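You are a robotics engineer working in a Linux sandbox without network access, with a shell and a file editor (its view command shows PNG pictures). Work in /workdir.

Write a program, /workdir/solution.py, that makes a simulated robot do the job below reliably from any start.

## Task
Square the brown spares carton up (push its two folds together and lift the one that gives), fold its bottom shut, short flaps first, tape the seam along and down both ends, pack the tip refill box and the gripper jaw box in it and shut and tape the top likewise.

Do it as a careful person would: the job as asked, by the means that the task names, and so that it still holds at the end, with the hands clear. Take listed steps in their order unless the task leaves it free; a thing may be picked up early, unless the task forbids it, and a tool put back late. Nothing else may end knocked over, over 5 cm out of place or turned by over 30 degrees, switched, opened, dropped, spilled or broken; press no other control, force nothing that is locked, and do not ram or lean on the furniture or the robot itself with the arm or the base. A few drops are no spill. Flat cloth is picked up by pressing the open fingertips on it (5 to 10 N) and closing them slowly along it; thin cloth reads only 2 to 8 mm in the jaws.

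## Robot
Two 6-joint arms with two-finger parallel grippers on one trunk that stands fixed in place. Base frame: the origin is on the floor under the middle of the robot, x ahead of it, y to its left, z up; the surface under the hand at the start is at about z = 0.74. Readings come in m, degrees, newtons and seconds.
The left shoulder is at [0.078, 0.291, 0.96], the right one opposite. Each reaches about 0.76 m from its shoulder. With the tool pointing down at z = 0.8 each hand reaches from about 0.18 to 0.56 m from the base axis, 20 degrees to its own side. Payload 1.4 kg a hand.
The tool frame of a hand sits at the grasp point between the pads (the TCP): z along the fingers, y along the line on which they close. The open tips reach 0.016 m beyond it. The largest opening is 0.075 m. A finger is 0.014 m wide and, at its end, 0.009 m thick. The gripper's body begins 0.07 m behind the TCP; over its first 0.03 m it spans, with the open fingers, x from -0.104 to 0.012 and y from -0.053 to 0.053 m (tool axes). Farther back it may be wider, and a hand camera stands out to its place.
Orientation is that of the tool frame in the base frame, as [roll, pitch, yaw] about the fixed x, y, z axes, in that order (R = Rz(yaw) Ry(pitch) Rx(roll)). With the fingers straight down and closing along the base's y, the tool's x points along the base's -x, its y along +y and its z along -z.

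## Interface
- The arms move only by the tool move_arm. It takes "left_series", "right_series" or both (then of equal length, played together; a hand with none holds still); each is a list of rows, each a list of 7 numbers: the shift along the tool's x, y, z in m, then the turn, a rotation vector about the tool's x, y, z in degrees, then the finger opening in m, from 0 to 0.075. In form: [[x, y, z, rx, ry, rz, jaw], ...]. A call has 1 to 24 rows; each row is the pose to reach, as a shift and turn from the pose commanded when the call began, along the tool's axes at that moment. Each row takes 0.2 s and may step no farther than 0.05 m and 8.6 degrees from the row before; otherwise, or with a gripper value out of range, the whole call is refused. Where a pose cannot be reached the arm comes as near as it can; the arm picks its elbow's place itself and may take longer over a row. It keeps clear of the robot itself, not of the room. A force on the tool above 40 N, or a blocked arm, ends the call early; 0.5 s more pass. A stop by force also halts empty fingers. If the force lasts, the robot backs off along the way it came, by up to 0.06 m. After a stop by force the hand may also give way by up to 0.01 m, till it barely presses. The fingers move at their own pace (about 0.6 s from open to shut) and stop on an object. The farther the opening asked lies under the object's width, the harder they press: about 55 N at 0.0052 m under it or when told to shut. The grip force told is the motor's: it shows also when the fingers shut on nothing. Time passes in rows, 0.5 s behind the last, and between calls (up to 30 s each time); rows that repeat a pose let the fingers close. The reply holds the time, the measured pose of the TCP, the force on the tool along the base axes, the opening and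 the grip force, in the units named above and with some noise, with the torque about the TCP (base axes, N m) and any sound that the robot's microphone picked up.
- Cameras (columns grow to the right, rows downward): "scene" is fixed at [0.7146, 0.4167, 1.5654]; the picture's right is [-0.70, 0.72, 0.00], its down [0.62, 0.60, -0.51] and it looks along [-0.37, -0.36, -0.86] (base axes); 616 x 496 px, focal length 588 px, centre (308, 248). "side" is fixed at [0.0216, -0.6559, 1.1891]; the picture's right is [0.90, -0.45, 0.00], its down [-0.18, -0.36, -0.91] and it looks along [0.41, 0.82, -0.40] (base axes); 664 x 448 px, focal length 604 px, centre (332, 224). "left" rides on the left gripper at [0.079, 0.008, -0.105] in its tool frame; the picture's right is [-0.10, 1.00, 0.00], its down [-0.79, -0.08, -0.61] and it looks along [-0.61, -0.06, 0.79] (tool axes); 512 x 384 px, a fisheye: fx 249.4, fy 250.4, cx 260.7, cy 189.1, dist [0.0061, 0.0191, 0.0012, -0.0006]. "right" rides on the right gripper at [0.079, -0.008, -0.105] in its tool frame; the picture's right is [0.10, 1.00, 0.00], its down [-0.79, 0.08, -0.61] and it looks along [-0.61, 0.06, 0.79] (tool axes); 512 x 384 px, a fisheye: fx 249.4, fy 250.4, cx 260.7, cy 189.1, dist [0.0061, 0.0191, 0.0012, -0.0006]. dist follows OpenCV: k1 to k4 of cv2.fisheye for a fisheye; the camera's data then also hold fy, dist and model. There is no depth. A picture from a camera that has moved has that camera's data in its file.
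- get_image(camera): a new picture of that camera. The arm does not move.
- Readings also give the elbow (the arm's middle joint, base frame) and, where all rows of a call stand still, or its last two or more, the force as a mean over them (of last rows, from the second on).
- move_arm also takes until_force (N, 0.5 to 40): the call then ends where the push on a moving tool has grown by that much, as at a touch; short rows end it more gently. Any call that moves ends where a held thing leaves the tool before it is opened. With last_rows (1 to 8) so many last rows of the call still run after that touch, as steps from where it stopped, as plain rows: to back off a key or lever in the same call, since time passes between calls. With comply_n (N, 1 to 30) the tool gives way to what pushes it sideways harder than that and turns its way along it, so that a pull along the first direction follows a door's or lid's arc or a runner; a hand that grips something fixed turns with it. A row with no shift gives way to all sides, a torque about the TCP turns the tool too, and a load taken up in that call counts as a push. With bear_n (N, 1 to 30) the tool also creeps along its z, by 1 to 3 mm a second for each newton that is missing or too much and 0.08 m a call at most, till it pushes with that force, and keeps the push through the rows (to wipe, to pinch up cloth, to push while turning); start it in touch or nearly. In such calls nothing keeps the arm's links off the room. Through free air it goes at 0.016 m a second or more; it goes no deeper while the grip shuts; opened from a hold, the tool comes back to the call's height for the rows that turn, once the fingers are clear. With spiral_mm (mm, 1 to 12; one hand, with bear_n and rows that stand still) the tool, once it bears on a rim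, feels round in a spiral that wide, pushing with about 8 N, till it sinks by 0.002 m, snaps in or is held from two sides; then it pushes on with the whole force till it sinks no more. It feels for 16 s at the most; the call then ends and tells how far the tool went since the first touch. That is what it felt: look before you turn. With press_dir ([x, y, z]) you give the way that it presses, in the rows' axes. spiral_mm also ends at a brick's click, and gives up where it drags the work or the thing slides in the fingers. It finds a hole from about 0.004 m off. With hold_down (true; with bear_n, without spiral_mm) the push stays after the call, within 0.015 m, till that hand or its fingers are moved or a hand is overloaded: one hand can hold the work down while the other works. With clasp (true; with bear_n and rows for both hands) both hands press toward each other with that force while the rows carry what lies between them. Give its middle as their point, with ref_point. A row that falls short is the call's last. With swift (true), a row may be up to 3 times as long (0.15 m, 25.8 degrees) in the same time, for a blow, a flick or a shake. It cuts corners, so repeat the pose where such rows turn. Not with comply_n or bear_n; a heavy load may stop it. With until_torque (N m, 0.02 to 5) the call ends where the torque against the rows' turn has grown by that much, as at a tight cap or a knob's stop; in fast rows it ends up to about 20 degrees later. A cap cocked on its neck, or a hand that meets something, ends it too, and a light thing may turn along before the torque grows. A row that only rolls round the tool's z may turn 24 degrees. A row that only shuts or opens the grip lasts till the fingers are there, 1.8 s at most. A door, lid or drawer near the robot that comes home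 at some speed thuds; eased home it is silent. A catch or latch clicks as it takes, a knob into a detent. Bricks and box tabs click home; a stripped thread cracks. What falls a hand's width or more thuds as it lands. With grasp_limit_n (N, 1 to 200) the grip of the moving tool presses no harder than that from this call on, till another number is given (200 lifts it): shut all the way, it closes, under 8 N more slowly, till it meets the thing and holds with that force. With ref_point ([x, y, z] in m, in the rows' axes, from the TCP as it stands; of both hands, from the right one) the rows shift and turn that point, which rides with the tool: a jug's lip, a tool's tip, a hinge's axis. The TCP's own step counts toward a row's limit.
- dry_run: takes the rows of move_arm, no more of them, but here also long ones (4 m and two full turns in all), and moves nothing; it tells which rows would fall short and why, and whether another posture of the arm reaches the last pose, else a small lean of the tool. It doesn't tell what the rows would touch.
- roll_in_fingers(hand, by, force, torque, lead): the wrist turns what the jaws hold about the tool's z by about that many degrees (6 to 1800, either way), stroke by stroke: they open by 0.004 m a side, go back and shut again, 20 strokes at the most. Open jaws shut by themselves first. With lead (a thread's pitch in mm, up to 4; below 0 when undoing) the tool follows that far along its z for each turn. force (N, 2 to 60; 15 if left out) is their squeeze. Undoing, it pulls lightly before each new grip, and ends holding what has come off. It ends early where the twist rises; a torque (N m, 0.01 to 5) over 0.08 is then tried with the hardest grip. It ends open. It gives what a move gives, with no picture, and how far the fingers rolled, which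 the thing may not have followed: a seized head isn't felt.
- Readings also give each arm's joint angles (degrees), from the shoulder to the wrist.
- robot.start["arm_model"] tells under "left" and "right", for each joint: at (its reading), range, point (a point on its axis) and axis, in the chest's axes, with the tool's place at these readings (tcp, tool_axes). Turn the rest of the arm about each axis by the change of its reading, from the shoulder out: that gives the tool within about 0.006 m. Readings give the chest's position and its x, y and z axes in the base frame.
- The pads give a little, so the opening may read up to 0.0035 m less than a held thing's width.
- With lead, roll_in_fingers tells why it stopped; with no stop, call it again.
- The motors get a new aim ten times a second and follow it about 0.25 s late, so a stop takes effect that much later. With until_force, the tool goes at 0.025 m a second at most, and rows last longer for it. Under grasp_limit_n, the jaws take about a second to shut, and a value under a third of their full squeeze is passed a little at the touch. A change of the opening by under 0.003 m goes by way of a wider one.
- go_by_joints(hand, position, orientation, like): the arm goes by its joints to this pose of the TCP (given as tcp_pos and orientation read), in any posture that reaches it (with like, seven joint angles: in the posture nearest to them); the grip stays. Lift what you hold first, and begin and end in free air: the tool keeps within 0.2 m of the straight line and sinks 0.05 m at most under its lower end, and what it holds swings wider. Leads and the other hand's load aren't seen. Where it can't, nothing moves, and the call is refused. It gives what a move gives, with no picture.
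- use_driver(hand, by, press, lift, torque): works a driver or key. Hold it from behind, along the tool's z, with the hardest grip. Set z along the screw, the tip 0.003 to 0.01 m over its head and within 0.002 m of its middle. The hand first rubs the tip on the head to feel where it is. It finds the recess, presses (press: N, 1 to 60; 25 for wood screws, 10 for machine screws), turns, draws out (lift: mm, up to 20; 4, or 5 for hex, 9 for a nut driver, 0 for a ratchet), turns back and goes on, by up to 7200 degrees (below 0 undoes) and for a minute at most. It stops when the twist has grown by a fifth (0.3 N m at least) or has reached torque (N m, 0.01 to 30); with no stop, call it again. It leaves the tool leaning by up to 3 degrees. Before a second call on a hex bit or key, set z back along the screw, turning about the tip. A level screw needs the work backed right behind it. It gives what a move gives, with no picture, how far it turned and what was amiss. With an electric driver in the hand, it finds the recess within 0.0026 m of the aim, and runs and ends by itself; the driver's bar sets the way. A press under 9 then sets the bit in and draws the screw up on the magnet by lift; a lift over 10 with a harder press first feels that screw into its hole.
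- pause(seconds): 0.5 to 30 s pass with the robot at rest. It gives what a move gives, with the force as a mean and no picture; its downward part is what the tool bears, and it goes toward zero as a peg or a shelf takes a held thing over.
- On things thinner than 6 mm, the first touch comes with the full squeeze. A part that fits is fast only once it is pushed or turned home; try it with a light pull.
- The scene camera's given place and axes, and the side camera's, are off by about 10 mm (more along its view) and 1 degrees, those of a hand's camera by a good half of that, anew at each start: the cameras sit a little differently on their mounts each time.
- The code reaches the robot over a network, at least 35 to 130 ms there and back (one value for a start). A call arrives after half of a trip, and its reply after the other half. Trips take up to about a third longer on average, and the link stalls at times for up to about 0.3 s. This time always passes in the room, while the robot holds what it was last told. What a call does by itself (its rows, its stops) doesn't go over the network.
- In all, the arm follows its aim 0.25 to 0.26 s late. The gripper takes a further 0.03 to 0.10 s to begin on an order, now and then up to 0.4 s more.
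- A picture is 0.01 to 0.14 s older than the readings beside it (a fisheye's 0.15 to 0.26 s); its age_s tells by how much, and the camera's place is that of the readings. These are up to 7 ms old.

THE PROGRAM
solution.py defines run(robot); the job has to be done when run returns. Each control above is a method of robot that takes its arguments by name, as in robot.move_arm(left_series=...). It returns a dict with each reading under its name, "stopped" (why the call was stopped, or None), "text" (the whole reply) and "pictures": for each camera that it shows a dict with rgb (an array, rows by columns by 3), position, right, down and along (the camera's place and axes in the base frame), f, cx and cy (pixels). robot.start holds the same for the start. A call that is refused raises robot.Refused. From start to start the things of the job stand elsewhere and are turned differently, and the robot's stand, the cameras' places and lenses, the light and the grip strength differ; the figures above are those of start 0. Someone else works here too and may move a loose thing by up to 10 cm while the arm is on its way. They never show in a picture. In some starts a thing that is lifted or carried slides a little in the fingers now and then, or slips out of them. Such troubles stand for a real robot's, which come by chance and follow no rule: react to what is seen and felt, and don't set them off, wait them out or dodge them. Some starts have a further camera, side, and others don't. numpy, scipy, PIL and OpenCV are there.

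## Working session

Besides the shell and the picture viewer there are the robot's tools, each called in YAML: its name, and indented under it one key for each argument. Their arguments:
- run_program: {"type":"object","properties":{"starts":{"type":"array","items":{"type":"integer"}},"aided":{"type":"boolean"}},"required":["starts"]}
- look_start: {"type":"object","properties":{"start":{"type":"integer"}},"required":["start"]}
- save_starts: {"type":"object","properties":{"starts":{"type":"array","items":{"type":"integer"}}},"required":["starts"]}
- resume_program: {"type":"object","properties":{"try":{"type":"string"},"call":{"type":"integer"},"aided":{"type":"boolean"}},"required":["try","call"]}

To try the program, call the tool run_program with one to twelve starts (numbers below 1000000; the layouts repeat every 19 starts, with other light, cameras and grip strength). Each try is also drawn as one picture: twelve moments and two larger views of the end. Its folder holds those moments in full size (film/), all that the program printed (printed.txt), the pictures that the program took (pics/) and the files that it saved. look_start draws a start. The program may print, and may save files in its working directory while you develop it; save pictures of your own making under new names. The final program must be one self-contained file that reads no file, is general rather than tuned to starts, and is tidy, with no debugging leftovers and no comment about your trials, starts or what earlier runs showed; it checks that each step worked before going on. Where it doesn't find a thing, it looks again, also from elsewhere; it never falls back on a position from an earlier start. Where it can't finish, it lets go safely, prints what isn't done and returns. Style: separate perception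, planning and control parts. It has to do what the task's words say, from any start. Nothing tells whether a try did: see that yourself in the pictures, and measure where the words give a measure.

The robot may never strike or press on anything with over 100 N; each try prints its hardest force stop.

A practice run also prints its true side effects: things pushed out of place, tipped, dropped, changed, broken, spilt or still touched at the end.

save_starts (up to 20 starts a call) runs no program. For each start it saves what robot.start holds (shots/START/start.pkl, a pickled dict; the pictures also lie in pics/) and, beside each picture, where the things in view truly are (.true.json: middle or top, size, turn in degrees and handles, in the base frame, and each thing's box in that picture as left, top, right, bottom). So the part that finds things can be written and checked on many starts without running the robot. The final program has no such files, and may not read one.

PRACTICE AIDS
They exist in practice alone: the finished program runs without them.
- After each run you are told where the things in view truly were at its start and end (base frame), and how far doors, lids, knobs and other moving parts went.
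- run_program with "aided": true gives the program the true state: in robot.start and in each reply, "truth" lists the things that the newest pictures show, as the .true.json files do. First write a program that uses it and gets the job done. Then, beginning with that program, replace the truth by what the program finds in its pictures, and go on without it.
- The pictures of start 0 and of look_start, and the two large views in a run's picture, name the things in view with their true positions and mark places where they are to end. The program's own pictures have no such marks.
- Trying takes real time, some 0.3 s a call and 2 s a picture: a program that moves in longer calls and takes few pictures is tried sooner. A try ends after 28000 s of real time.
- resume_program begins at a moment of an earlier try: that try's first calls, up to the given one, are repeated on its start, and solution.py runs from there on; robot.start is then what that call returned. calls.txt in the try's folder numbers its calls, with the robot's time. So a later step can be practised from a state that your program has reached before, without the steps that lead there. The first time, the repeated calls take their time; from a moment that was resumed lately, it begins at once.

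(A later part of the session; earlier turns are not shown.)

run_program:
  starts: [43,44,45,46,47,48,49,50]
  aided: true

```text
start 43: the program ran to its end; ended at 1207 s after 692 calls; force stops 0; side effects: none; picture: runs/083_start43/film.png
truly, at the start (base frame, m): brown spares carton middle [0.302, 0.032, 0.742], turned -68.0 degrees; tip refill box middle [0.41, 0.257, 0.761], turned -146.0 degrees; brown spares carton inside top [0.26, 0.015, 0.813], turned -68.0 degrees; gripper jaw box middle [0.416, -0.334, 0.758], turned -77.0 degrees; brown spares carton left top flap middle [0.365, 0.095, 0.748], turned to 0.0 degrees (shut 90.0, open 0.0); brown spares carton left wall middle [0.289, 0.064, 0.748], turned to 2.0 degrees (shut 90.0, open 0.0); brown spares carton front top flap middle [0.382, 0.064, 0.742], turned to 0.0 degrees (shut 90.0, open 0.0); brown spares carton back bottom flap middle [0.273, -0.13, 0.751], turned to 0.0 degrees (shut 90.0, open 0.0); brown spares carton right bottom flap middle [0.29, -0.161, 0.744], turned to -0.0 degrees (shut 90.0, open 0.0); brown spares carton back wall middle [0.354, -0.098, 0.751], turned to 178.0 degrees (shut 90.0, open 0.0); brown spares carton left bottom flap middle [0.212, 0.034, 0.748], turned to 0.0 degrees (shut 90.0, open 0.0); brown spares carton front bottom flap middle [0.222, 0.0, 0.742], turned to 0.0 degrees (shut 90.0, open 0.0); brown spares carton right wall middle [0.367, -0.131, 0.744], turned to 2.0 degrees (shut 90.0, open 0.0); brown spares carton back top flap middle [0.434, -0.066, 0.751], turned to 0.0 degrees (shut 90.0, open 0.0); brown spares carton right top flap middle [0.443, -0.1, 0.744], turned to -0.0 degrees (shut 90.0, open 0.0);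 blue tape gun middle [0.28, -0.429, 0.769], turned -82.0 degrees
truly, at the end (base frame, m): brown spares carton middle [0.464, 0.031, 0.792], turned -32.0 degrees; tip refill box middle [0.385, -0.055, 0.768], turned 148.0 degrees; brown spares carton inside top [0.425, -0.029, 0.748], turned -32.0 degrees; gripper jaw box middle [0.424, 0.001, 0.765], turned 145.0 degrees; blue tape gun middle [0.282, -0.434, 0.769], turned -84.0 degrees; brown spares carton back top flap middle [0.409, -0.062, 0.843], turned to 90.3 degrees (shut 90.0, open 0.0); brown spares carton back wall middle [0.39, -0.092, 0.792], turned to 91.5 degrees (shut 90.0, open 0.0); brown spares carton right top flap middle [0.486, -0.069, 0.836], turned to 95.3 degrees (shut 90.0, open 0.0); brown spares carton left top flap middle [0.367, 0.009, 0.839], turned to 90.0 degrees (shut 90.0, open 0.0); brown spares carton left wall middle [0.337, 0.027, 0.792], turned to 88.5 degrees (shut 90.0, open 0.0); brown spares carton right wall middle [0.517, -0.088, 0.792], turned to 88.5 degrees (shut 90.0, open 0.0); brown spares carton front top flap middle [0.445, 0.001, 0.843], turned to 90.3 degrees (shut 90.0, open 0.0); brown spares carton back bottom flap middle [0.409, -0.062, 0.742], turned to 90.0 degrees (shut 90.0, open 0.0); brown spares carton right bottom flap middle [0.486, -0.069, 0.745], turned to 89.7 degrees (shut 90.0, open 0.0); brown spares carton left bottom flap middle [0.367, 0.009, 0.745], turned to 89.7 degrees (shut 90.0, open 0.0); brown spares carton front bottom flap middle [0.445, 0.001, 0.742], turned to 90.0 degrees (shut 90.0, open 0.0)
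truly, parts that move: brown spares carton left top flap turns from 90 (shut) to 0 (open) degrees: 0 at the start, -41.1 to 133.6 on the way, 90 at the end; brown spares carton left wall turns from 90 (shut) to 0 (open) degrees: 2 at the start, 2 to 135 on the way, 88.5 at the end; brown spares carton front top flap turns from 90 (shut) to 0 (open) degrees: 0 at the start, -1.4 to 90.5 on the way, 90.3 at the end; brown spares carton back bottom flap turns from 90 (shut) to 0 (open) degrees: 0 at the start, -0.9 to 90.5 on the way, 90 at the end; brown spares carton right bottom flap turns from 90 (shut) to 0 (open) degrees: -0 at the start, -0 to 160.3 on the way, 89.7 at the end; brown spares carton back wall turns from 90 (shut) to 0 (open) degrees: 178 at the start, 45 to 178 on the way, 91.5 at the end; brown spares carton left bottom flap turns from 90 (shut) to 0 (open) degrees: 0 at the start, 0 to 160.1 on the way, 89.7 at the end; brown spares carton front bottom flap turns from 90 (shut) to 0 (open) degrees: 0 at the start, -0.3 to 90.5 on the way, 90 at the end
[87] INTERRUPTED confirm:88<grip:152 the tip refill box has moved
[365] tape [100. 100.  nan]
[370] tape [100. 100.  nan]
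[375] tape [100. 100. 100.]
[690] tape [100. 100. 100.]
The carton is packed, shut and taped.
[692] END 1206s cpu 168

start 44: the program ran to its end; ended at 1174 s after 676 calls; force stops 0; side effects: none; picture: runs/083_start44/film.png
truly, at the start (base frame, m): brown spares carton middle [0.315, 0.13, 0.742], turned -102.0 degrees; tip refill box middle [0.46, 0.464, 0.761], turned -58.0 degrees; brown spares carton inside top [0.272, 0.139, 0.813], turned -102.0 degrees; gripper jaw box middle [0.447, -0.165, 0.758], turned 159.0 degrees; blue tape gun middle [0.28, -0.279, 0.769], turned -82.0 degrees; brown spares carton right top flap middle [0.361, -0.058, 0.744], turned to -0.0 degrees (shut 90.0, open 0.0); brown spares carton right wall middle [0.28, -0.041, 0.744], turned to 2.0 degrees (shut 90.0, open 0.0); brown spares carton back top flap middle [0.372, -0.024, 0.751], turned to 0.0 degrees (shut 90.0, open 0.0); brown spares carton back wall middle [0.287, -0.007, 0.751], turned to 178.0 degrees (shut 90.0, open 0.0); brown spares carton right bottom flap middle [0.199, -0.024, 0.744], turned to -0.0 degrees (shut 90.0, open 0.0); brown spares carton left bottom flap middle [0.242, 0.181, 0.748], turned to 0.0 degrees (shut 90.0, open 0.0); brown spares carton back bottom flap middle [0.202, 0.011, 0.751], turned to 0.0 degrees (shut 90.0, open 0.0)
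truly, at the end (base frame, m): brown spares carton middle [0.436, 0.031, 0.792], turned -35.0 degrees; tip refill box middle [0.354, -0.045, 0.768], turned 145.0 degrees; brown spares carton inside top [0.395, -0.027, 0.748], turned -35.0 degrees; gripper jaw box middle [0.394, 0.005, 0.765], turned -36.0 degrees; blue tape gun middle [0.273, -0.284, 0.769], turned -84.0 degrees; brown spares carton back top flap middle [0.377, -0.059, 0.843], turned to 90.1 degrees (shut 90.0, open 0.0); brown spares carton back wall middle [0.357, -0.088, 0.792], turned to 91.4 degrees (shut 90.0, open 0.0); brown spares carton right top flap middle [0.454, -0.07, 0.836], turned to 95.1 degrees (shut 90.0, open 0.0); brown spares carton left top flap middle [0.339, 0.013, 0.839], turned to 90.0 degrees (shut 90.0, open 0.0); brown spares carton left wall middle [0.309, 0.033, 0.792], turned to 88.6 degrees (shut 90.0, open 0.0); brown spares carton right wall middle [0.484, -0.09, 0.792], turned to 88.6 degrees (shut 90.0, open 0.0); brown spares carton front top flap middle [0.416, 0.002, 0.843], turned to 90.3 degrees (shut 90.0, open 0.0); brown spares carton left bottom flap middle [0.339, 0.013, 0.745], turned to 89.7 degrees (shut 90.0, open 0.0); brown spares carton front bottom flap middle [0.416, 0.002, 0.742], turned to 90.0 degrees (shut 90.0, open 0.0)
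truly, parts that move: brown spares carton right top flap turns from 90 (shut) to 0 (open) degrees: -0 at the start, -40.4 to 160.4 on the way, 95.1 at the end; brown spares carton right wall turns from 90 (shut) to 0 (open) degrees: 2 at the start, 2 to 135 on the way, 88.6 at the end; brown spares carton back top flap turns from 90 (shut) to 0 (open) degrees: 0 at the start, -0.5 to 90.2 on the way, 90.1 at the end; brown spares carton back wall turns from 90 (shut) to 0 (open) degrees: 178 at the start, 45 to 178 on the way, 91.4 at the end; brown spares carton right bottom flap turns from 90 (shut) to 0 (open) degrees: -0 at the start, -0 to 159.9 on the way, 89.8 at the end; brown spares carton left bottom flap turns from 90 (shut) to 0 (open) degrees: 0 at the start, 0 to 160.1 on the way, 89.7 at the end; brown spares carton back bottom flap turns from 90 (shut) to 0 (open) degrees: 0 at the start, -1.2 to 90.5 on the way, 90 at the end; brown spares carton front bottom flap turns from 90 (shut) to 0 (open) degrees: 0 at the start, 0 to 90.5 on the way, 90 at the end
[349] tape [100. 100. 100.]
[674] tape [100. 100. 100.]
The carton is packed, shut and taped.
[676] END 1174s cpu 161

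start 45: the program ran to its end; ended at 1249 s after 715 calls; force stops 0; side effects: none; picture: runs/083_start45/film.png
truly, at the start (base frame, m): brown spares carton middle [0.396, 0.151, 0.742], turned -95.0 degrees; tip refill box middle [0.388, 0.368, 0.761], turned 81.0 degrees; brown spares carton inside top [0.352, 0.155, 0.813], turned -95.0 degrees; gripper jaw box middle [0.451, -0.188, 0.758], turned -69.0 degrees; brown spares carton back bottom flap middle [0.297, 0.02, 0.751], turned to 0.0 degrees (shut 90.0, open 0.0); brown spares carton right bottom flap middle [0.298, -0.016, 0.744], turned to -0.0 degrees (shut 90.0, open 0.0); brown spares carton left bottom flap middle [0.317, 0.194, 0.748], turned to 0.0 degrees (shut 90.0, open 0.0); brown spares carton back wall middle [0.383, 0.012, 0.751], turned to 178.0 degrees (shut 90.0, open 0.0); brown spares carton left wall middle [0.399, 0.186, 0.748], turned to 2.0 degrees (shut 90.0, open 0.0); brown spares carton front bottom flap middle [0.31, 0.159, 0.742], turned to 0.0 degrees (shut 90.0, open 0.0); brown spares carton left top flap middle [0.481, 0.178, 0.748], turned to 0.0 degrees (shut 90.0, open 0.0); brown spares carton back top flap middle [0.469, 0.003, 0.751], turned to 0.0 degrees (shut 90.0, open 0.0); brown spares carton front top flap middle [0.482, 0.143, 0.742], turned to 0.0 degrees (shut 90.0, open 0.0); blue tape gun middle [0.28, -0.279, 0.769], turned -82.0 degrees; leaflet middle [0.669, 0.179, 0.873], turned -80.0 degrees
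truly, at the end (base frame, m): brown spares carton middle [0.476, 0.032, 0.792], turned -33.0 degrees; tip refill box middle [0.393, -0.051, 0.768], turned -33.0 degrees; brown spares carton inside top [0.437, -0.028, 0.748], turned -33.0 degrees; gripper jaw box middle [0.438, 0.011, 0.765], turned -32.0 degrees; blue tape gun middle [0.285, -0.276, 0.769], turned -80.0 degrees; brown spares carton back top flap middle [0.42, -0.06, 0.843], turned to 90.3 degrees (shut 90.0, open 0.0); brown spares carton back wall middle [0.401, -0.09, 0.792], turned to 91.5 degrees (shut 90.0, open 0.0); brown spares carton right top flap middle [0.498, -0.069, 0.836], turned to 95.2 degrees (shut 90.0, open 0.0); brown spares carton left top flap middle [0.379, 0.011, 0.839], turned to 90.0 degrees (shut 90.0, open 0.0); brown spares carton left wall middle [0.349, 0.029, 0.792], turned to 88.5 degrees (shut 90.0, open 0.0); brown spares carton front top flap middle [0.457, 0.002, 0.843], turned to 90.3 degrees (shut 90.0, open 0.0); brown spares carton back bottom flap middle [0.42, -0.06, 0.742], turned to 90.0 degrees (shut 90.0, open 0.0); brown spares carton right wall middle [0.528, -0.087, 0.792], turned to 88.5 degrees (shut 90.0, open 0.0); brown spares carton right bottom flap middle [0.498, -0.068, 0.745], turned to 89.7 degrees (shut 90.0, open 0.0); brown spares carton left bottom flap middle [0.379, 0.011, 0.745], turned to 89.7 degrees (shut 90.0, open 0.0); leaflet middle [0.669, 0.179, 0.873], turned -80.0 degrees
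truly, parts that move: brown spares carton back bottom flap turns from 90 (shut) to 0 (open) degrees: 0 at the start, -0.8 to 90.5 on the way, 90 at the end; brown spares carton right bottom flap turns from 90 (shut) to 0 (open) degrees: -0 at the start, -0 to 160 on the way, 89.7 at the end; brown spares carton left bottom flap turns from 90 (shut) to 0 (open) degrees: 0 at the start, 0 to 160.1 on the way, 89.7 at the end; brown spares carton back wall turns from 90 (shut) to 0 (open) degrees: 178 at the start, 45 to 178 on the way, 91.5 at the end; brown spares carton left wall turns from 90 (shut) to 0 (open) degrees: 2 at the start, 2 to 135 on the way, 88.5 at the end; brown spares carton front bottom flap turns from 90 (shut) to 0 (open) degrees: 0 at the start, -0.8 to 90.6 on the way, 90 at the end; brown spares carton left top flap turns from 90 (shut) to 0 (open) degrees: 0 at the start, -36.5 to 133.6 on the way, 90 at the end; brown spares carton back top flap turns from 90 (shut) to 0 (open) degrees: 0 at the start, -0.9 to 90.6 on the way, 90.3 at the end
[391] tape [100. 100.  90.]
[713] tape [100. 100. 100.]
The carton is packed, shut and taped.
[715] END 1249s cpu 163

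start 46: the program ran to its end; ended at 1268 s after 751 calls; force stops 0; side effects: none; picture: runs/083_start46/film.png
truly, at the start (base frame, m): brown spares carton middle [0.428, -0.026, 0.742], turned -57.0 degrees; tip refill box middle [0.516, 0.189, 0.761], turned -163.0 degrees; brown spares carton inside top [0.39, -0.05, 0.813], turned -57.0 degrees; gripper jaw box middle [0.71, -0.278, 0.758], turned -119.0 degrees; blue tape gun middle [0.38, -0.429, 0.769], turned -82.0 degrees; brown spares carton right bottom flap middle [0.452, -0.218, 0.744], turned to -0.0 degrees (shut 90.0, open 0.0); brown spares carton back bottom flap middle [0.43, -0.191, 0.751], turned to 0.0 degrees (shut 90.0, open 0.0)
truly, at the end (base frame, m): brown spares carton middle [0.461, 0.036, 0.792], turned -33.0 degrees; tip refill box middle [0.376, -0.043, 0.768], turned 147.0 degrees; brown spares carton inside top [0.422, -0.024, 0.748], turned -33.0 degrees; gripper jaw box middle [0.426, 0.005, 0.765], turned -31.0 degrees; blue tape gun middle [0.384, -0.428, 0.769], turned -80.0 degrees; brown spares carton back top flap middle [0.405, -0.056, 0.843], turned to 89.8 degrees (shut 90.0, open 0.0); brown spares carton back wall middle [0.386, -0.086, 0.792], turned to 91.5 degrees (shut 90.0, open 0.0); brown spares carton right top flap middle [0.483, -0.064, 0.836], turned to 95.3 degrees (shut 90.0, open 0.0); brown spares carton left top flap middle [0.364, 0.014, 0.839], turned to 90.0 degrees (shut 90.0, open 0.0); brown spares carton left wall middle [0.334, 0.033, 0.792], turned to 88.5 degrees (shut 90.0, open 0.0); brown spares carton right wall middle [0.513, -0.083, 0.792], turned to 88.5 degrees (shut 90.0, open 0.0); brown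 spares carton front top flap middle [0.442, 0.006, 0.843], turned to 90.3 degrees (shut 90.0, open 0.0); brown spares carton back bottom flap middle [0.405, -0.056, 0.742], turned to 90.0 degrees (shut 90.0, open 0.0); brown spares carton right bottom flap middle [0.483, -0.064, 0.745], turned to 89.7 degrees (shut 90.0, open 0.0); brown spares carton left bottom flap middle [0.364, 0.014, 0.745], turned to 89.7 degrees (shut 90.0, open 0.0); brown spares carton front bottom flap middle [0.442, 0.006, 0.742], turned to 90.0 degrees (shut 90.0, open 0.0)
truly, parts that move: brown spares carton right bottom flap turns from 90 (shut) to 0 (open) degrees: -0 at the start, -0 to 160.1 on the way, 89.7 at the end; brown spares carton back bottom flap turns from 90 (shut) to 0 (open) degrees: 0 at the start, -1 to 90.5 on the way, 90 at the end; brown spares carton left top flap turns from 90 (shut) to 0 (open) degrees: 0 at the start, -42 to 133.6 on the way, 90 at the end; brown spares carton left wall turns from 90 (shut) to 0 (open) degrees: 2 at the start, 2 to 135 on the way, 88.5 at the end; brown spares carton front top flap turns from 90 (shut) to 0 (open) degrees: 0 at the start, -1.7 to 90.4 on the way, 90.3 at the end; brown spares carton left bottom flap turns from 90 (shut) to 0 (open) degrees: 0 at the start, 0 to 160.7 on the way, 89.7 at the end; brown spares carton front bottom flap turns from 90 (shut) to 0 (open) degrees: 0 at the start, -1.7 to 90.5 on the way, 90 at the end; brown spares carton back top flap turns from 90 (shut) to 0 (open) degrees: 0 at the start, -0.5 to 90.4 on the way, 89.8 at the end
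[377] tape [100. 100. 100.]
[749] tape [100. 100. 100.]
The carton is packed, shut and taped.
[751] END 1268s cpu 223

start 47: the program ran to its end; ended at 1249 s after 738 calls; force stops 0; side effects: none; picture: runs/083_start47/film.png
truly, at the start (base frame, m): brown spares carton middle [0.377, 0.124, 0.742], turned -63.0 degrees; tip refill box middle [0.427, 0.354, 0.761], turned -7.0 degrees; brown spares carton inside top [0.337, 0.103, 0.813], turned -63.0 degrees; gripper jaw box middle [0.452, -0.199, 0.758], turned 6.0 degrees; blue tape gun middle [0.28, -0.329, 0.769], turned -82.0 degrees; plunger middle [0.46, 0.916, 0.778], turned -90.0 degrees; brown spares carton right bottom flap middle [0.384, -0.07, 0.744], turned to -0.0 degrees (shut 90.0, open 0.0); drive bar middle [0.285, 0.975, 0.761], turned -90.0 degrees; clamp plate middle [0.355, 0.975, 0.759], turned -90.0 degrees; plate rest middle [0.32, 0.975, 0.748], turned -90.0 degrees
truly, at the end (base frame, m): brown spares carton middle [0.456, 0.026, 0.792], turned -35.0 degrees; tip refill box middle [0.371, -0.055, 0.768], turned -34.0 degrees; brown spares carton inside top [0.415, -0.033, 0.748], turned -35.0 degrees; gripper jaw box middle [0.414, -0.001, 0.765], turned 142.0 degrees; blue tape gun middle [0.278, -0.33, 0.769], turned -82.0 degrees; brown spares carton back top flap middle [0.398, -0.064, 0.843], turned to 90.3 degrees (shut 90.0, open 0.0); brown spares carton back wall middle [0.377, -0.094, 0.792], turned to 91.5 degrees (shut 90.0, open 0.0); brown spares carton right top flap middle [0.475, -0.075, 0.836], turned to 95.0 degrees (shut 90.0, open 0.0); brown spares carton left top flap middle [0.359, 0.007, 0.839], turned to 90.0 degrees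 (shut 90.0, open 0.0); brown spares carton left wall middle [0.329, 0.027, 0.792], turned to 88.5 degrees (shut 90.0, open 0.0); brown spares carton right wall middle [0.505, -0.094, 0.792], turned to 88.5 degrees (shut 90.0, open 0.0); brown spares carton front top flap middle [0.436, -0.003, 0.843], turned to 90.3 degrees (shut 90.0, open 0.0); brown spares carton back bottom flap middle [0.398, -0.064, 0.742], turned to 90.0 degrees (shut 90.0, open 0.0); brown spares carton left bottom flap middle [0.359, 0.007, 0.745], turned to 89.7 degrees (shut 90.0, open 0.0); brown spares carton front bottom flap middle [0.436, -0.003, 0.742], turned to 90.0 degrees (shut 90.0, open 0.0)
truly, parts that move: brown spares carton right bottom flap turns from 90 (shut) to 0 (open) degrees: -0 at the start, -0 to 160.4 on the way, 89.7 at the end; brown spares carton left wall turns from 90 (shut) to 0 (open) degrees: 2 at the start, 2 to 135 on the way, 88.5 at the end; brown spares carton left top flap turns from 90 (shut) to 0 (open) degrees: 0 at the start, -44.2 to 133.5 on the way, 90 at the end; brown spares carton front top flap turns from 90 (shut) to 0 (open) degrees: 0 at the start, -2.2 to 90.5 on the way, 90.3 at the end; brown spares carton left bottom flap turns from 90 (shut) to 0 (open) degrees: 0 at the start, 0 to 160.1 on the way, 89.7 at the end; brown spares carton front bottom flap turns from 90 (shut) to 0 (open) degrees: 0 at the start, 0 to 90.6 on the way, 90 at the end; brown spares carton back wall turns from 90 (shut) to 0 (open) degrees: 178 at the start, 45 to 178 on the way, 91.5 at the end; brown spares carton back top flap turns from 90 (shut) to 0 (open) degrees: 0 at the start, -0.8 to 90.6 on the way, 90.3 at the end
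[391] tape [100. 100. 100.]
[509] INTERRUPTED go:145<pack:760 stopped in row 7 (left hand): the held thing left the tool; the commanded pose is now the measured one
[736] tape [100. 100. 100.]
The carton is packed, shut and taped.
[738] END 1249s cpu 166

start 48: the program ran to its end; ended at 1132 s after 667 calls; force stops 0; side effects: none; picture: runs/083_start48/film.png
truly, at the start (base frame, m): brown spares carton middle [0.363, -0.002, 0.742], turned -59.0 degrees; tip refill box middle [0.391, 0.257, 0.761], turned -16.0 degrees; brown spares carton inside top [0.325, -0.025, 0.813], turned -59.0 degrees; gripper jaw box middle [0.579, -0.369, 0.758], turned -167.0 degrees; brown spares carton left bottom flap middle [0.274, -0.014, 0.748], turned to 0.0 degrees (shut 90.0, open 0.0); brown spares carton left wall middle [0.345, 0.029, 0.748], turned to 2.0 degrees (shut 90.0, open 0.0); blue tape gun middle [0.33, -0.379, 0.769], turned -82.0 degrees; brown spares carton front bottom flap middle [0.289, -0.046, 0.742], turned to 0.0 degrees (shut 90.0, open 0.0); brown spares carton left top flap middle [0.416, 0.071, 0.748], turned to 0.0 degrees (shut 90.0, open 0.0); brown spares carton front top flap middle [0.437, 0.043, 0.742], turned to 0.0 degrees (shut 90.0, open 0.0); brown spares carton back wall middle [0.435, -0.121, 0.751], turned to 178.0 degrees (shut 90.0, open 0.0); brown spares carton back bottom flap middle [0.362, -0.166, 0.751], turned to 0.0 degrees (shut 90.0, open 0.0); brown spares carton back top flap middle [0.509, -0.077, 0.751], turned to 0.0 degrees (shut 90.0, open 0.0); brown spares carton right bottom flap middle [0.383, -0.194, 0.744], turned to -0.0 degrees (shut 90.0, open 0.0)
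truly, at the end (base frame, m): brown spares carton middle [0.465, 0.022, 0.792], turned -36.0 degrees; tip refill box middle [0.382, -0.055, 0.768], turned -37.0 degrees; brown spares carton inside top [0.422, -0.036, 0.748], turned -36.0 degrees; gripper jaw box middle [0.424, -0.006, 0.765], turned -38.0 degrees; blue tape gun middle [0.332, -0.383, 0.769], turned -81.0 degrees; brown spares carton back top flap middle [0.404, -0.067, 0.843], turned to 90.0 degrees (shut 90.0, open 0.0); brown spares carton back wall middle [0.382, -0.095, 0.792], turned to 91.5 degrees (shut 90.0, open 0.0); brown spares carton right top flap middle [0.481, -0.08, 0.836], turned to 95.4 degrees (shut 90.0, open 0.0); brown spares carton left top flap middle [0.367, 0.006, 0.839], turned to 90.0 degrees (shut 90.0, open 0.0); brown spares carton left wall middle [0.338, 0.027, 0.792], turned to 88.5 degrees (shut 90.0, open 0.0); brown spares carton right wall middle [0.51, -0.1, 0.792], turned to 88.5 degrees (shut 90.0, open 0.0); brown spares carton front top flap middle [0.444, -0.007, 0.843], turned to 90.3 degrees (shut 90.0, open 0.0); brown spares carton back bottom flap middle [0.404, -0.067, 0.742], turned to 90.0 degrees (shut 90.0, open 0.0); brown spares carton left bottom flap middle [0.367, 0.006, 0.745], turned to 89.7 degrees (shut 90.0, open 0.0)
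truly, parts that move: brown spares carton left bottom flap turns from 90 (shut) to 0 (open) degrees: 0 at the start, 0 to 160 on the way, 89.7 at the end; brown spares carton left wall turns from 90 (shut) to 0 (open) degrees: 2 at the start, 2 to 135 on the way, 88.5 at the end; brown spares carton front bottom flap turns from 90 (shut) to 0 (open) degrees: 0 at the start, 0 to 90.6 on the way, 90.2 at the end; brown spares carton left top flap turns from 90 (shut) to 0 (open) degrees: 0 at the start, -41 to 133.4 on the way, 90 at the end; brown spares carton front top flap turns from 90 (shut) to 0 (open) degrees: 0 at the start, -0.8 to 90.4 on the way, 90.3 at the end; brown spares carton back wall turns from 90 (shut) to 0 (open) degrees: 178 at the start, 45 to 178 on the way, 91.5 at the end; brown spares carton back bottom flap turns from 90 (shut) to 0 (open) degrees: 0 at the start, -1.1 to 90.5 on the way, 90 at the end; brown spares carton back top flap turns from 90 (shut) to 0 (open) degrees: 0 at the start, -1.7 to 90.3 on the way, 90 at the end
[343] tape [100. 100. 100.]
[665] tape [100. 100. 100.]
The carton is packed, shut and taped.
[667] END 1132s cpu 149

start 49: the program ran to its end; ended at 1265 s after 712 calls; force stops 0; side effects: none; picture: runs/083_start49/film.png
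truly, at the start (base frame, m): brown spares carton middle [0.447, 0.057, 0.742], turned -122.0 degrees; tip refill box middle [0.516, 0.3, 0.761], turned -117.0 degrees; brown spares carton inside top [0.409, 0.081, 0.813], turned -122.0 degrees; gripper jaw box middle [0.582, -0.341, 0.758], turned 148.0 degrees; blue tape gun middle [0.33, -0.379, 0.769], turned -82.0 degrees; brown spares carton right top flap middle [0.423, -0.135, 0.744], turned to -0.0 degrees (shut 90.0, open 0.0); brown spares carton left bottom flap middle [0.396, 0.131, 0.748], turned to 0.0 degrees (shut 90.0, open 0.0)
truly, at the end (base frame, m): brown spares carton middle [0.456, 0.013, 0.792], turned -34.0 degrees; tip refill box middle [0.371, -0.067, 0.768], turned 146.0 degrees; brown spares carton inside top [0.415, -0.046, 0.748], turned -34.0 degrees; gripper jaw box middle [0.415, -0.018, 0.765], turned -34.0 degrees; blue tape gun middle [0.335, -0.381, 0.769], turned -80.0 degrees; brown spares carton back top flap middle [0.398, -0.078, 0.843], turned to 89.9 degrees (shut 90.0, open 0.0); brown spares carton back wall middle [0.377, -0.107, 0.792], turned to 91.5 degrees (shut 90.0, open 0.0); brown spares carton right top flap middle [0.475, -0.088, 0.836], turned to 95.1 degrees (shut 90.0, open 0.0); brown spares carton left top flap middle [0.358, -0.006, 0.839], turned to 90.0 degrees (shut 90.0, open 0.0); brown spares carton left wall middle [0.328, 0.013, 0.792], turned to 88.5 degrees (shut 90.0, open 0.0); brown spares carton right wall middle [0.505, -0.107, 0.792], turned to 88.5 degrees (shut 90.0, open 0.0); brown spares carton front top flap middle [0.436, -0.016, 0.843], turned to 90.3 degrees (shut 90.0, open 0.0); brown spares carton back bottom flap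 middle [0.398, -0.078, 0.742], turned to 90.0 degrees (shut 90.0, open 0.0); brown spares carton left bottom flap middle [0.358, -0.006, 0.745], turned to 89.7 degrees (shut 90.0, open 0.0); brown spares carton front bottom flap middle [0.436, -0.016, 0.742], turned to 90.0 degrees (shut 90.0, open 0.0)
truly, parts that move: brown spares carton right top flap turns from 90 (shut) to 0 (open) degrees: -0 at the start, -41.6 to 160.4 on the way, 95.1 at the end; brown spares carton left bottom flap turns from 90 (shut) to 0 (open) degrees: 0 at the start, 0 to 160.6 on the way, 89.7 at the end; brown spares carton front bottom flap turns from 90 (shut) to 0 (open) degrees: 0 at the start, 0 to 90.7 on the way, 90 at the end; brown spares carton left wall turns from 90 (shut) to 0 (open) degrees: 2 at the start, 2 to 135 on the way, 88.5 at the end; brown spares carton back bottom flap turns from 90 (shut) to 0 (open) degrees: 0 at the start, -1.2 to 90.5 on the way, 90 at the end; brown spares carton left top flap turns from 90 (shut) to 0 (open) degrees: 0 at the start, -39.1 to 133.5 on the way, 90 at the end; brown spares carton front top flap turns from 90 (shut) to 0 (open) degrees: 0 at the start, -1.3 to 90.4 on the way, 90.3 at the end; brown spares carton back wall turns from 90 (shut) to 0 (open) degrees: 178 at the start, 45 to 178 on the way, 91.5 at the end
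[359] tape [100. 100. 100.]
[710] tape [100. 100. 100.]
The carton is packed, shut and taped.
[712] END 1265s cpu 157

start 50: the program ran to its end; ended at 1215 s after 687 calls; force stops 0; side effects: none; picture: runs/083_start50/film.png
truly, at the start (base frame, m): brown spares carton middle [0.374, 0.122, 0.742], turned -86.0 degrees; tip refill box middle [0.488, 0.367, 0.761], turned -111.0 degrees; brown spares carton inside top [0.33, 0.119, 0.813], turned -86.0 degrees; gripper jaw box middle [0.467, -0.25, 0.758], turned 139.0 degrees; blue tape gun middle [0.28, -0.329, 0.769], turned -82.0 degrees; plunger middle [0.46, 0.916, 0.778], turned -90.0 degrees; drive bar middle [0.285, 0.975, 0.761], turned -90.0 degrees; clamp plate middle [0.355, 0.975, 0.759], turned -90.0 degrees; plate rest middle [0.32, 0.975, 0.748], turned -90.0 degrees; brown spares carton right bottom flap middle [0.306, -0.059, 0.744], turned to -0.0 degrees (shut 90.0, open 0.0); brown spares carton right wall middle [0.388, -0.052, 0.744], turned to 2.0 degrees (shut 90.0, open 0.0)
truly, at the end (base frame, m): brown spares carton middle [0.467, 0.02, 0.792], turned -35.0 degrees; tip refill box middle [0.386, -0.065, 0.768], turned 145.0 degrees; brown spares carton inside top [0.426, -0.039, 0.748], turned -35.0 degrees; gripper jaw box middle [0.429, -0.004, 0.765], turned -35.0 degrees; blue tape gun middle [0.28, -0.331, 0.769], turned -81.0 degrees; brown spares carton back top flap middle [0.407, -0.07, 0.843], turned to 90.0 degrees (shut 90.0, open 0.0); brown spares carton back wall middle [0.387, -0.099, 0.792], turned to 91.4 degrees (shut 90.0, open 0.0); brown spares carton right top flap middle [0.485, -0.081, 0.836], turned to 95.1 degrees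 (shut 90.0, open 0.0); brown spares carton left top flap middle [0.369, 0.002, 0.839], turned to 90.0 degrees (shut 90.0, open 0.0); brown spares carton left wall middle [0.339, 0.022, 0.792], turned to 88.6 degrees (shut 90.0, open 0.0); brown spares carton right wall middle [0.514, -0.101, 0.792], turned to 88.6 degrees (shut 90.0, open 0.0); brown spares carton front top flap middle [0.446, -0.009, 0.843], turned to 90.3 degrees (shut 90.0, open 0.0); brown spares carton back bottom flap middle [0.407, -0.07, 0.742], turned to 90.0 degrees (shut 90.0, open 0.0); brown spares carton left bottom flap middle [0.369, 0.002, 0.745], turned to 89.7 degrees (shut 90.0, open 0.0); brown spares carton front bottom flap middle [0.446, -0.009, 0.742], turned to 90.0 degrees (shut 90.0, open 0.0)
truly, parts that move: brown spares carton right bottom flap turns from 90 (shut) to 0 (open) degrees: -0 at the start, -0 to 159.8 on the way, 89.7 at the end; brown spares carton right wall turns from 90 (shut) to 0 (open) degrees: 2 at the start, 2 to 135 on the way, 88.6 at the end; brown spares carton left wall turns from 90 (shut) to 0 (open) degrees: 2 at the start, 2 to 135 on the way, 88.6 at the end; brown spares carton left bottom flap turns from 90 (shut) to 0 (open) degrees: 0 at the start, 0 to 159.9 on the way, 89.7 at the end; brown spares carton left top flap turns from 90 (shut) to 0 (open) degrees: 0 at the start, -46.1 to 133.5 on the way, 90 at the end; brown spares carton front bottom flap turns from 90 (shut) to 0 (open) degrees: 0 at the start, 0 to 90.5 on the way, 90 at the end; brown spares carton front top flap turns from 90 (shut) to 0 (open) degrees: 0 at the start, -2.1 to 90.4 on the way, 90.3 at the end; brown spares carton back wall turns from 90 (shut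) to 0 (open) degrees: 178 at the start, 45 to 178 on the way, 91.4 at the end
[357] tape [100. 100. 100.]
[685] tape [100. 100. 100.]
The carton is packed, shut and taped.
[687] END 1215s cpu 150
```

```bash
cd /workdir; ls; cat build.sh; wc -l s/*; ls runs | tail -12
```

```text
build.sh
cal.py
cal2.py
dev.py
exp1.py
exp10.py
exp11.py
exp12.py
exp13.py
exp14.py
exp15.py
exp16.py
exp17.py
exp18.py
exp19.py
exp2.py
exp20.py
exp21.py
exp22.py
exp23.py
exp24.py
exp25.py
exp26.py
exp27.py
exp28.py
exp29.py
exp2_sq.py
exp3.py
exp30.py
exp4.py
exp5.py
exp6.py
exp7.py
exp8.py
exp9.py
exp9_pop.py
fitf.py
fitk.py
lg.py
lg.sh
lgs.sh
mk.sh
mock.py
pics
runs
s
s_bak11
s_bak12
s_bak13
s_bak14
s_bak15
sh.py
shots
solution.py
src
start0
sub.py
t
tmp
util.py
#!/bin/bash
# ./build.sh [dev files...] -> solution.py
cd /workdir; cat s/[a-z]_*.py "$@" > solution.py
if [ -n "$1" ]; then echo "JOB0 = $(cat s/[a-e]_*.py | wc -l)" >> solution.py; fi
   110 s/a_geometry.py
   345 s/b_models.py
   583 s/c_perception.py
   443 s/d_planning.py
   229 s/e_control.py
   842 s/f_job.py
  2552 total
079_start39
080_start39
081_start39
082_start39
083_start43
083_start44
083_start45
083_start46
083_start47
083_start48
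083_start49
083_start50
```

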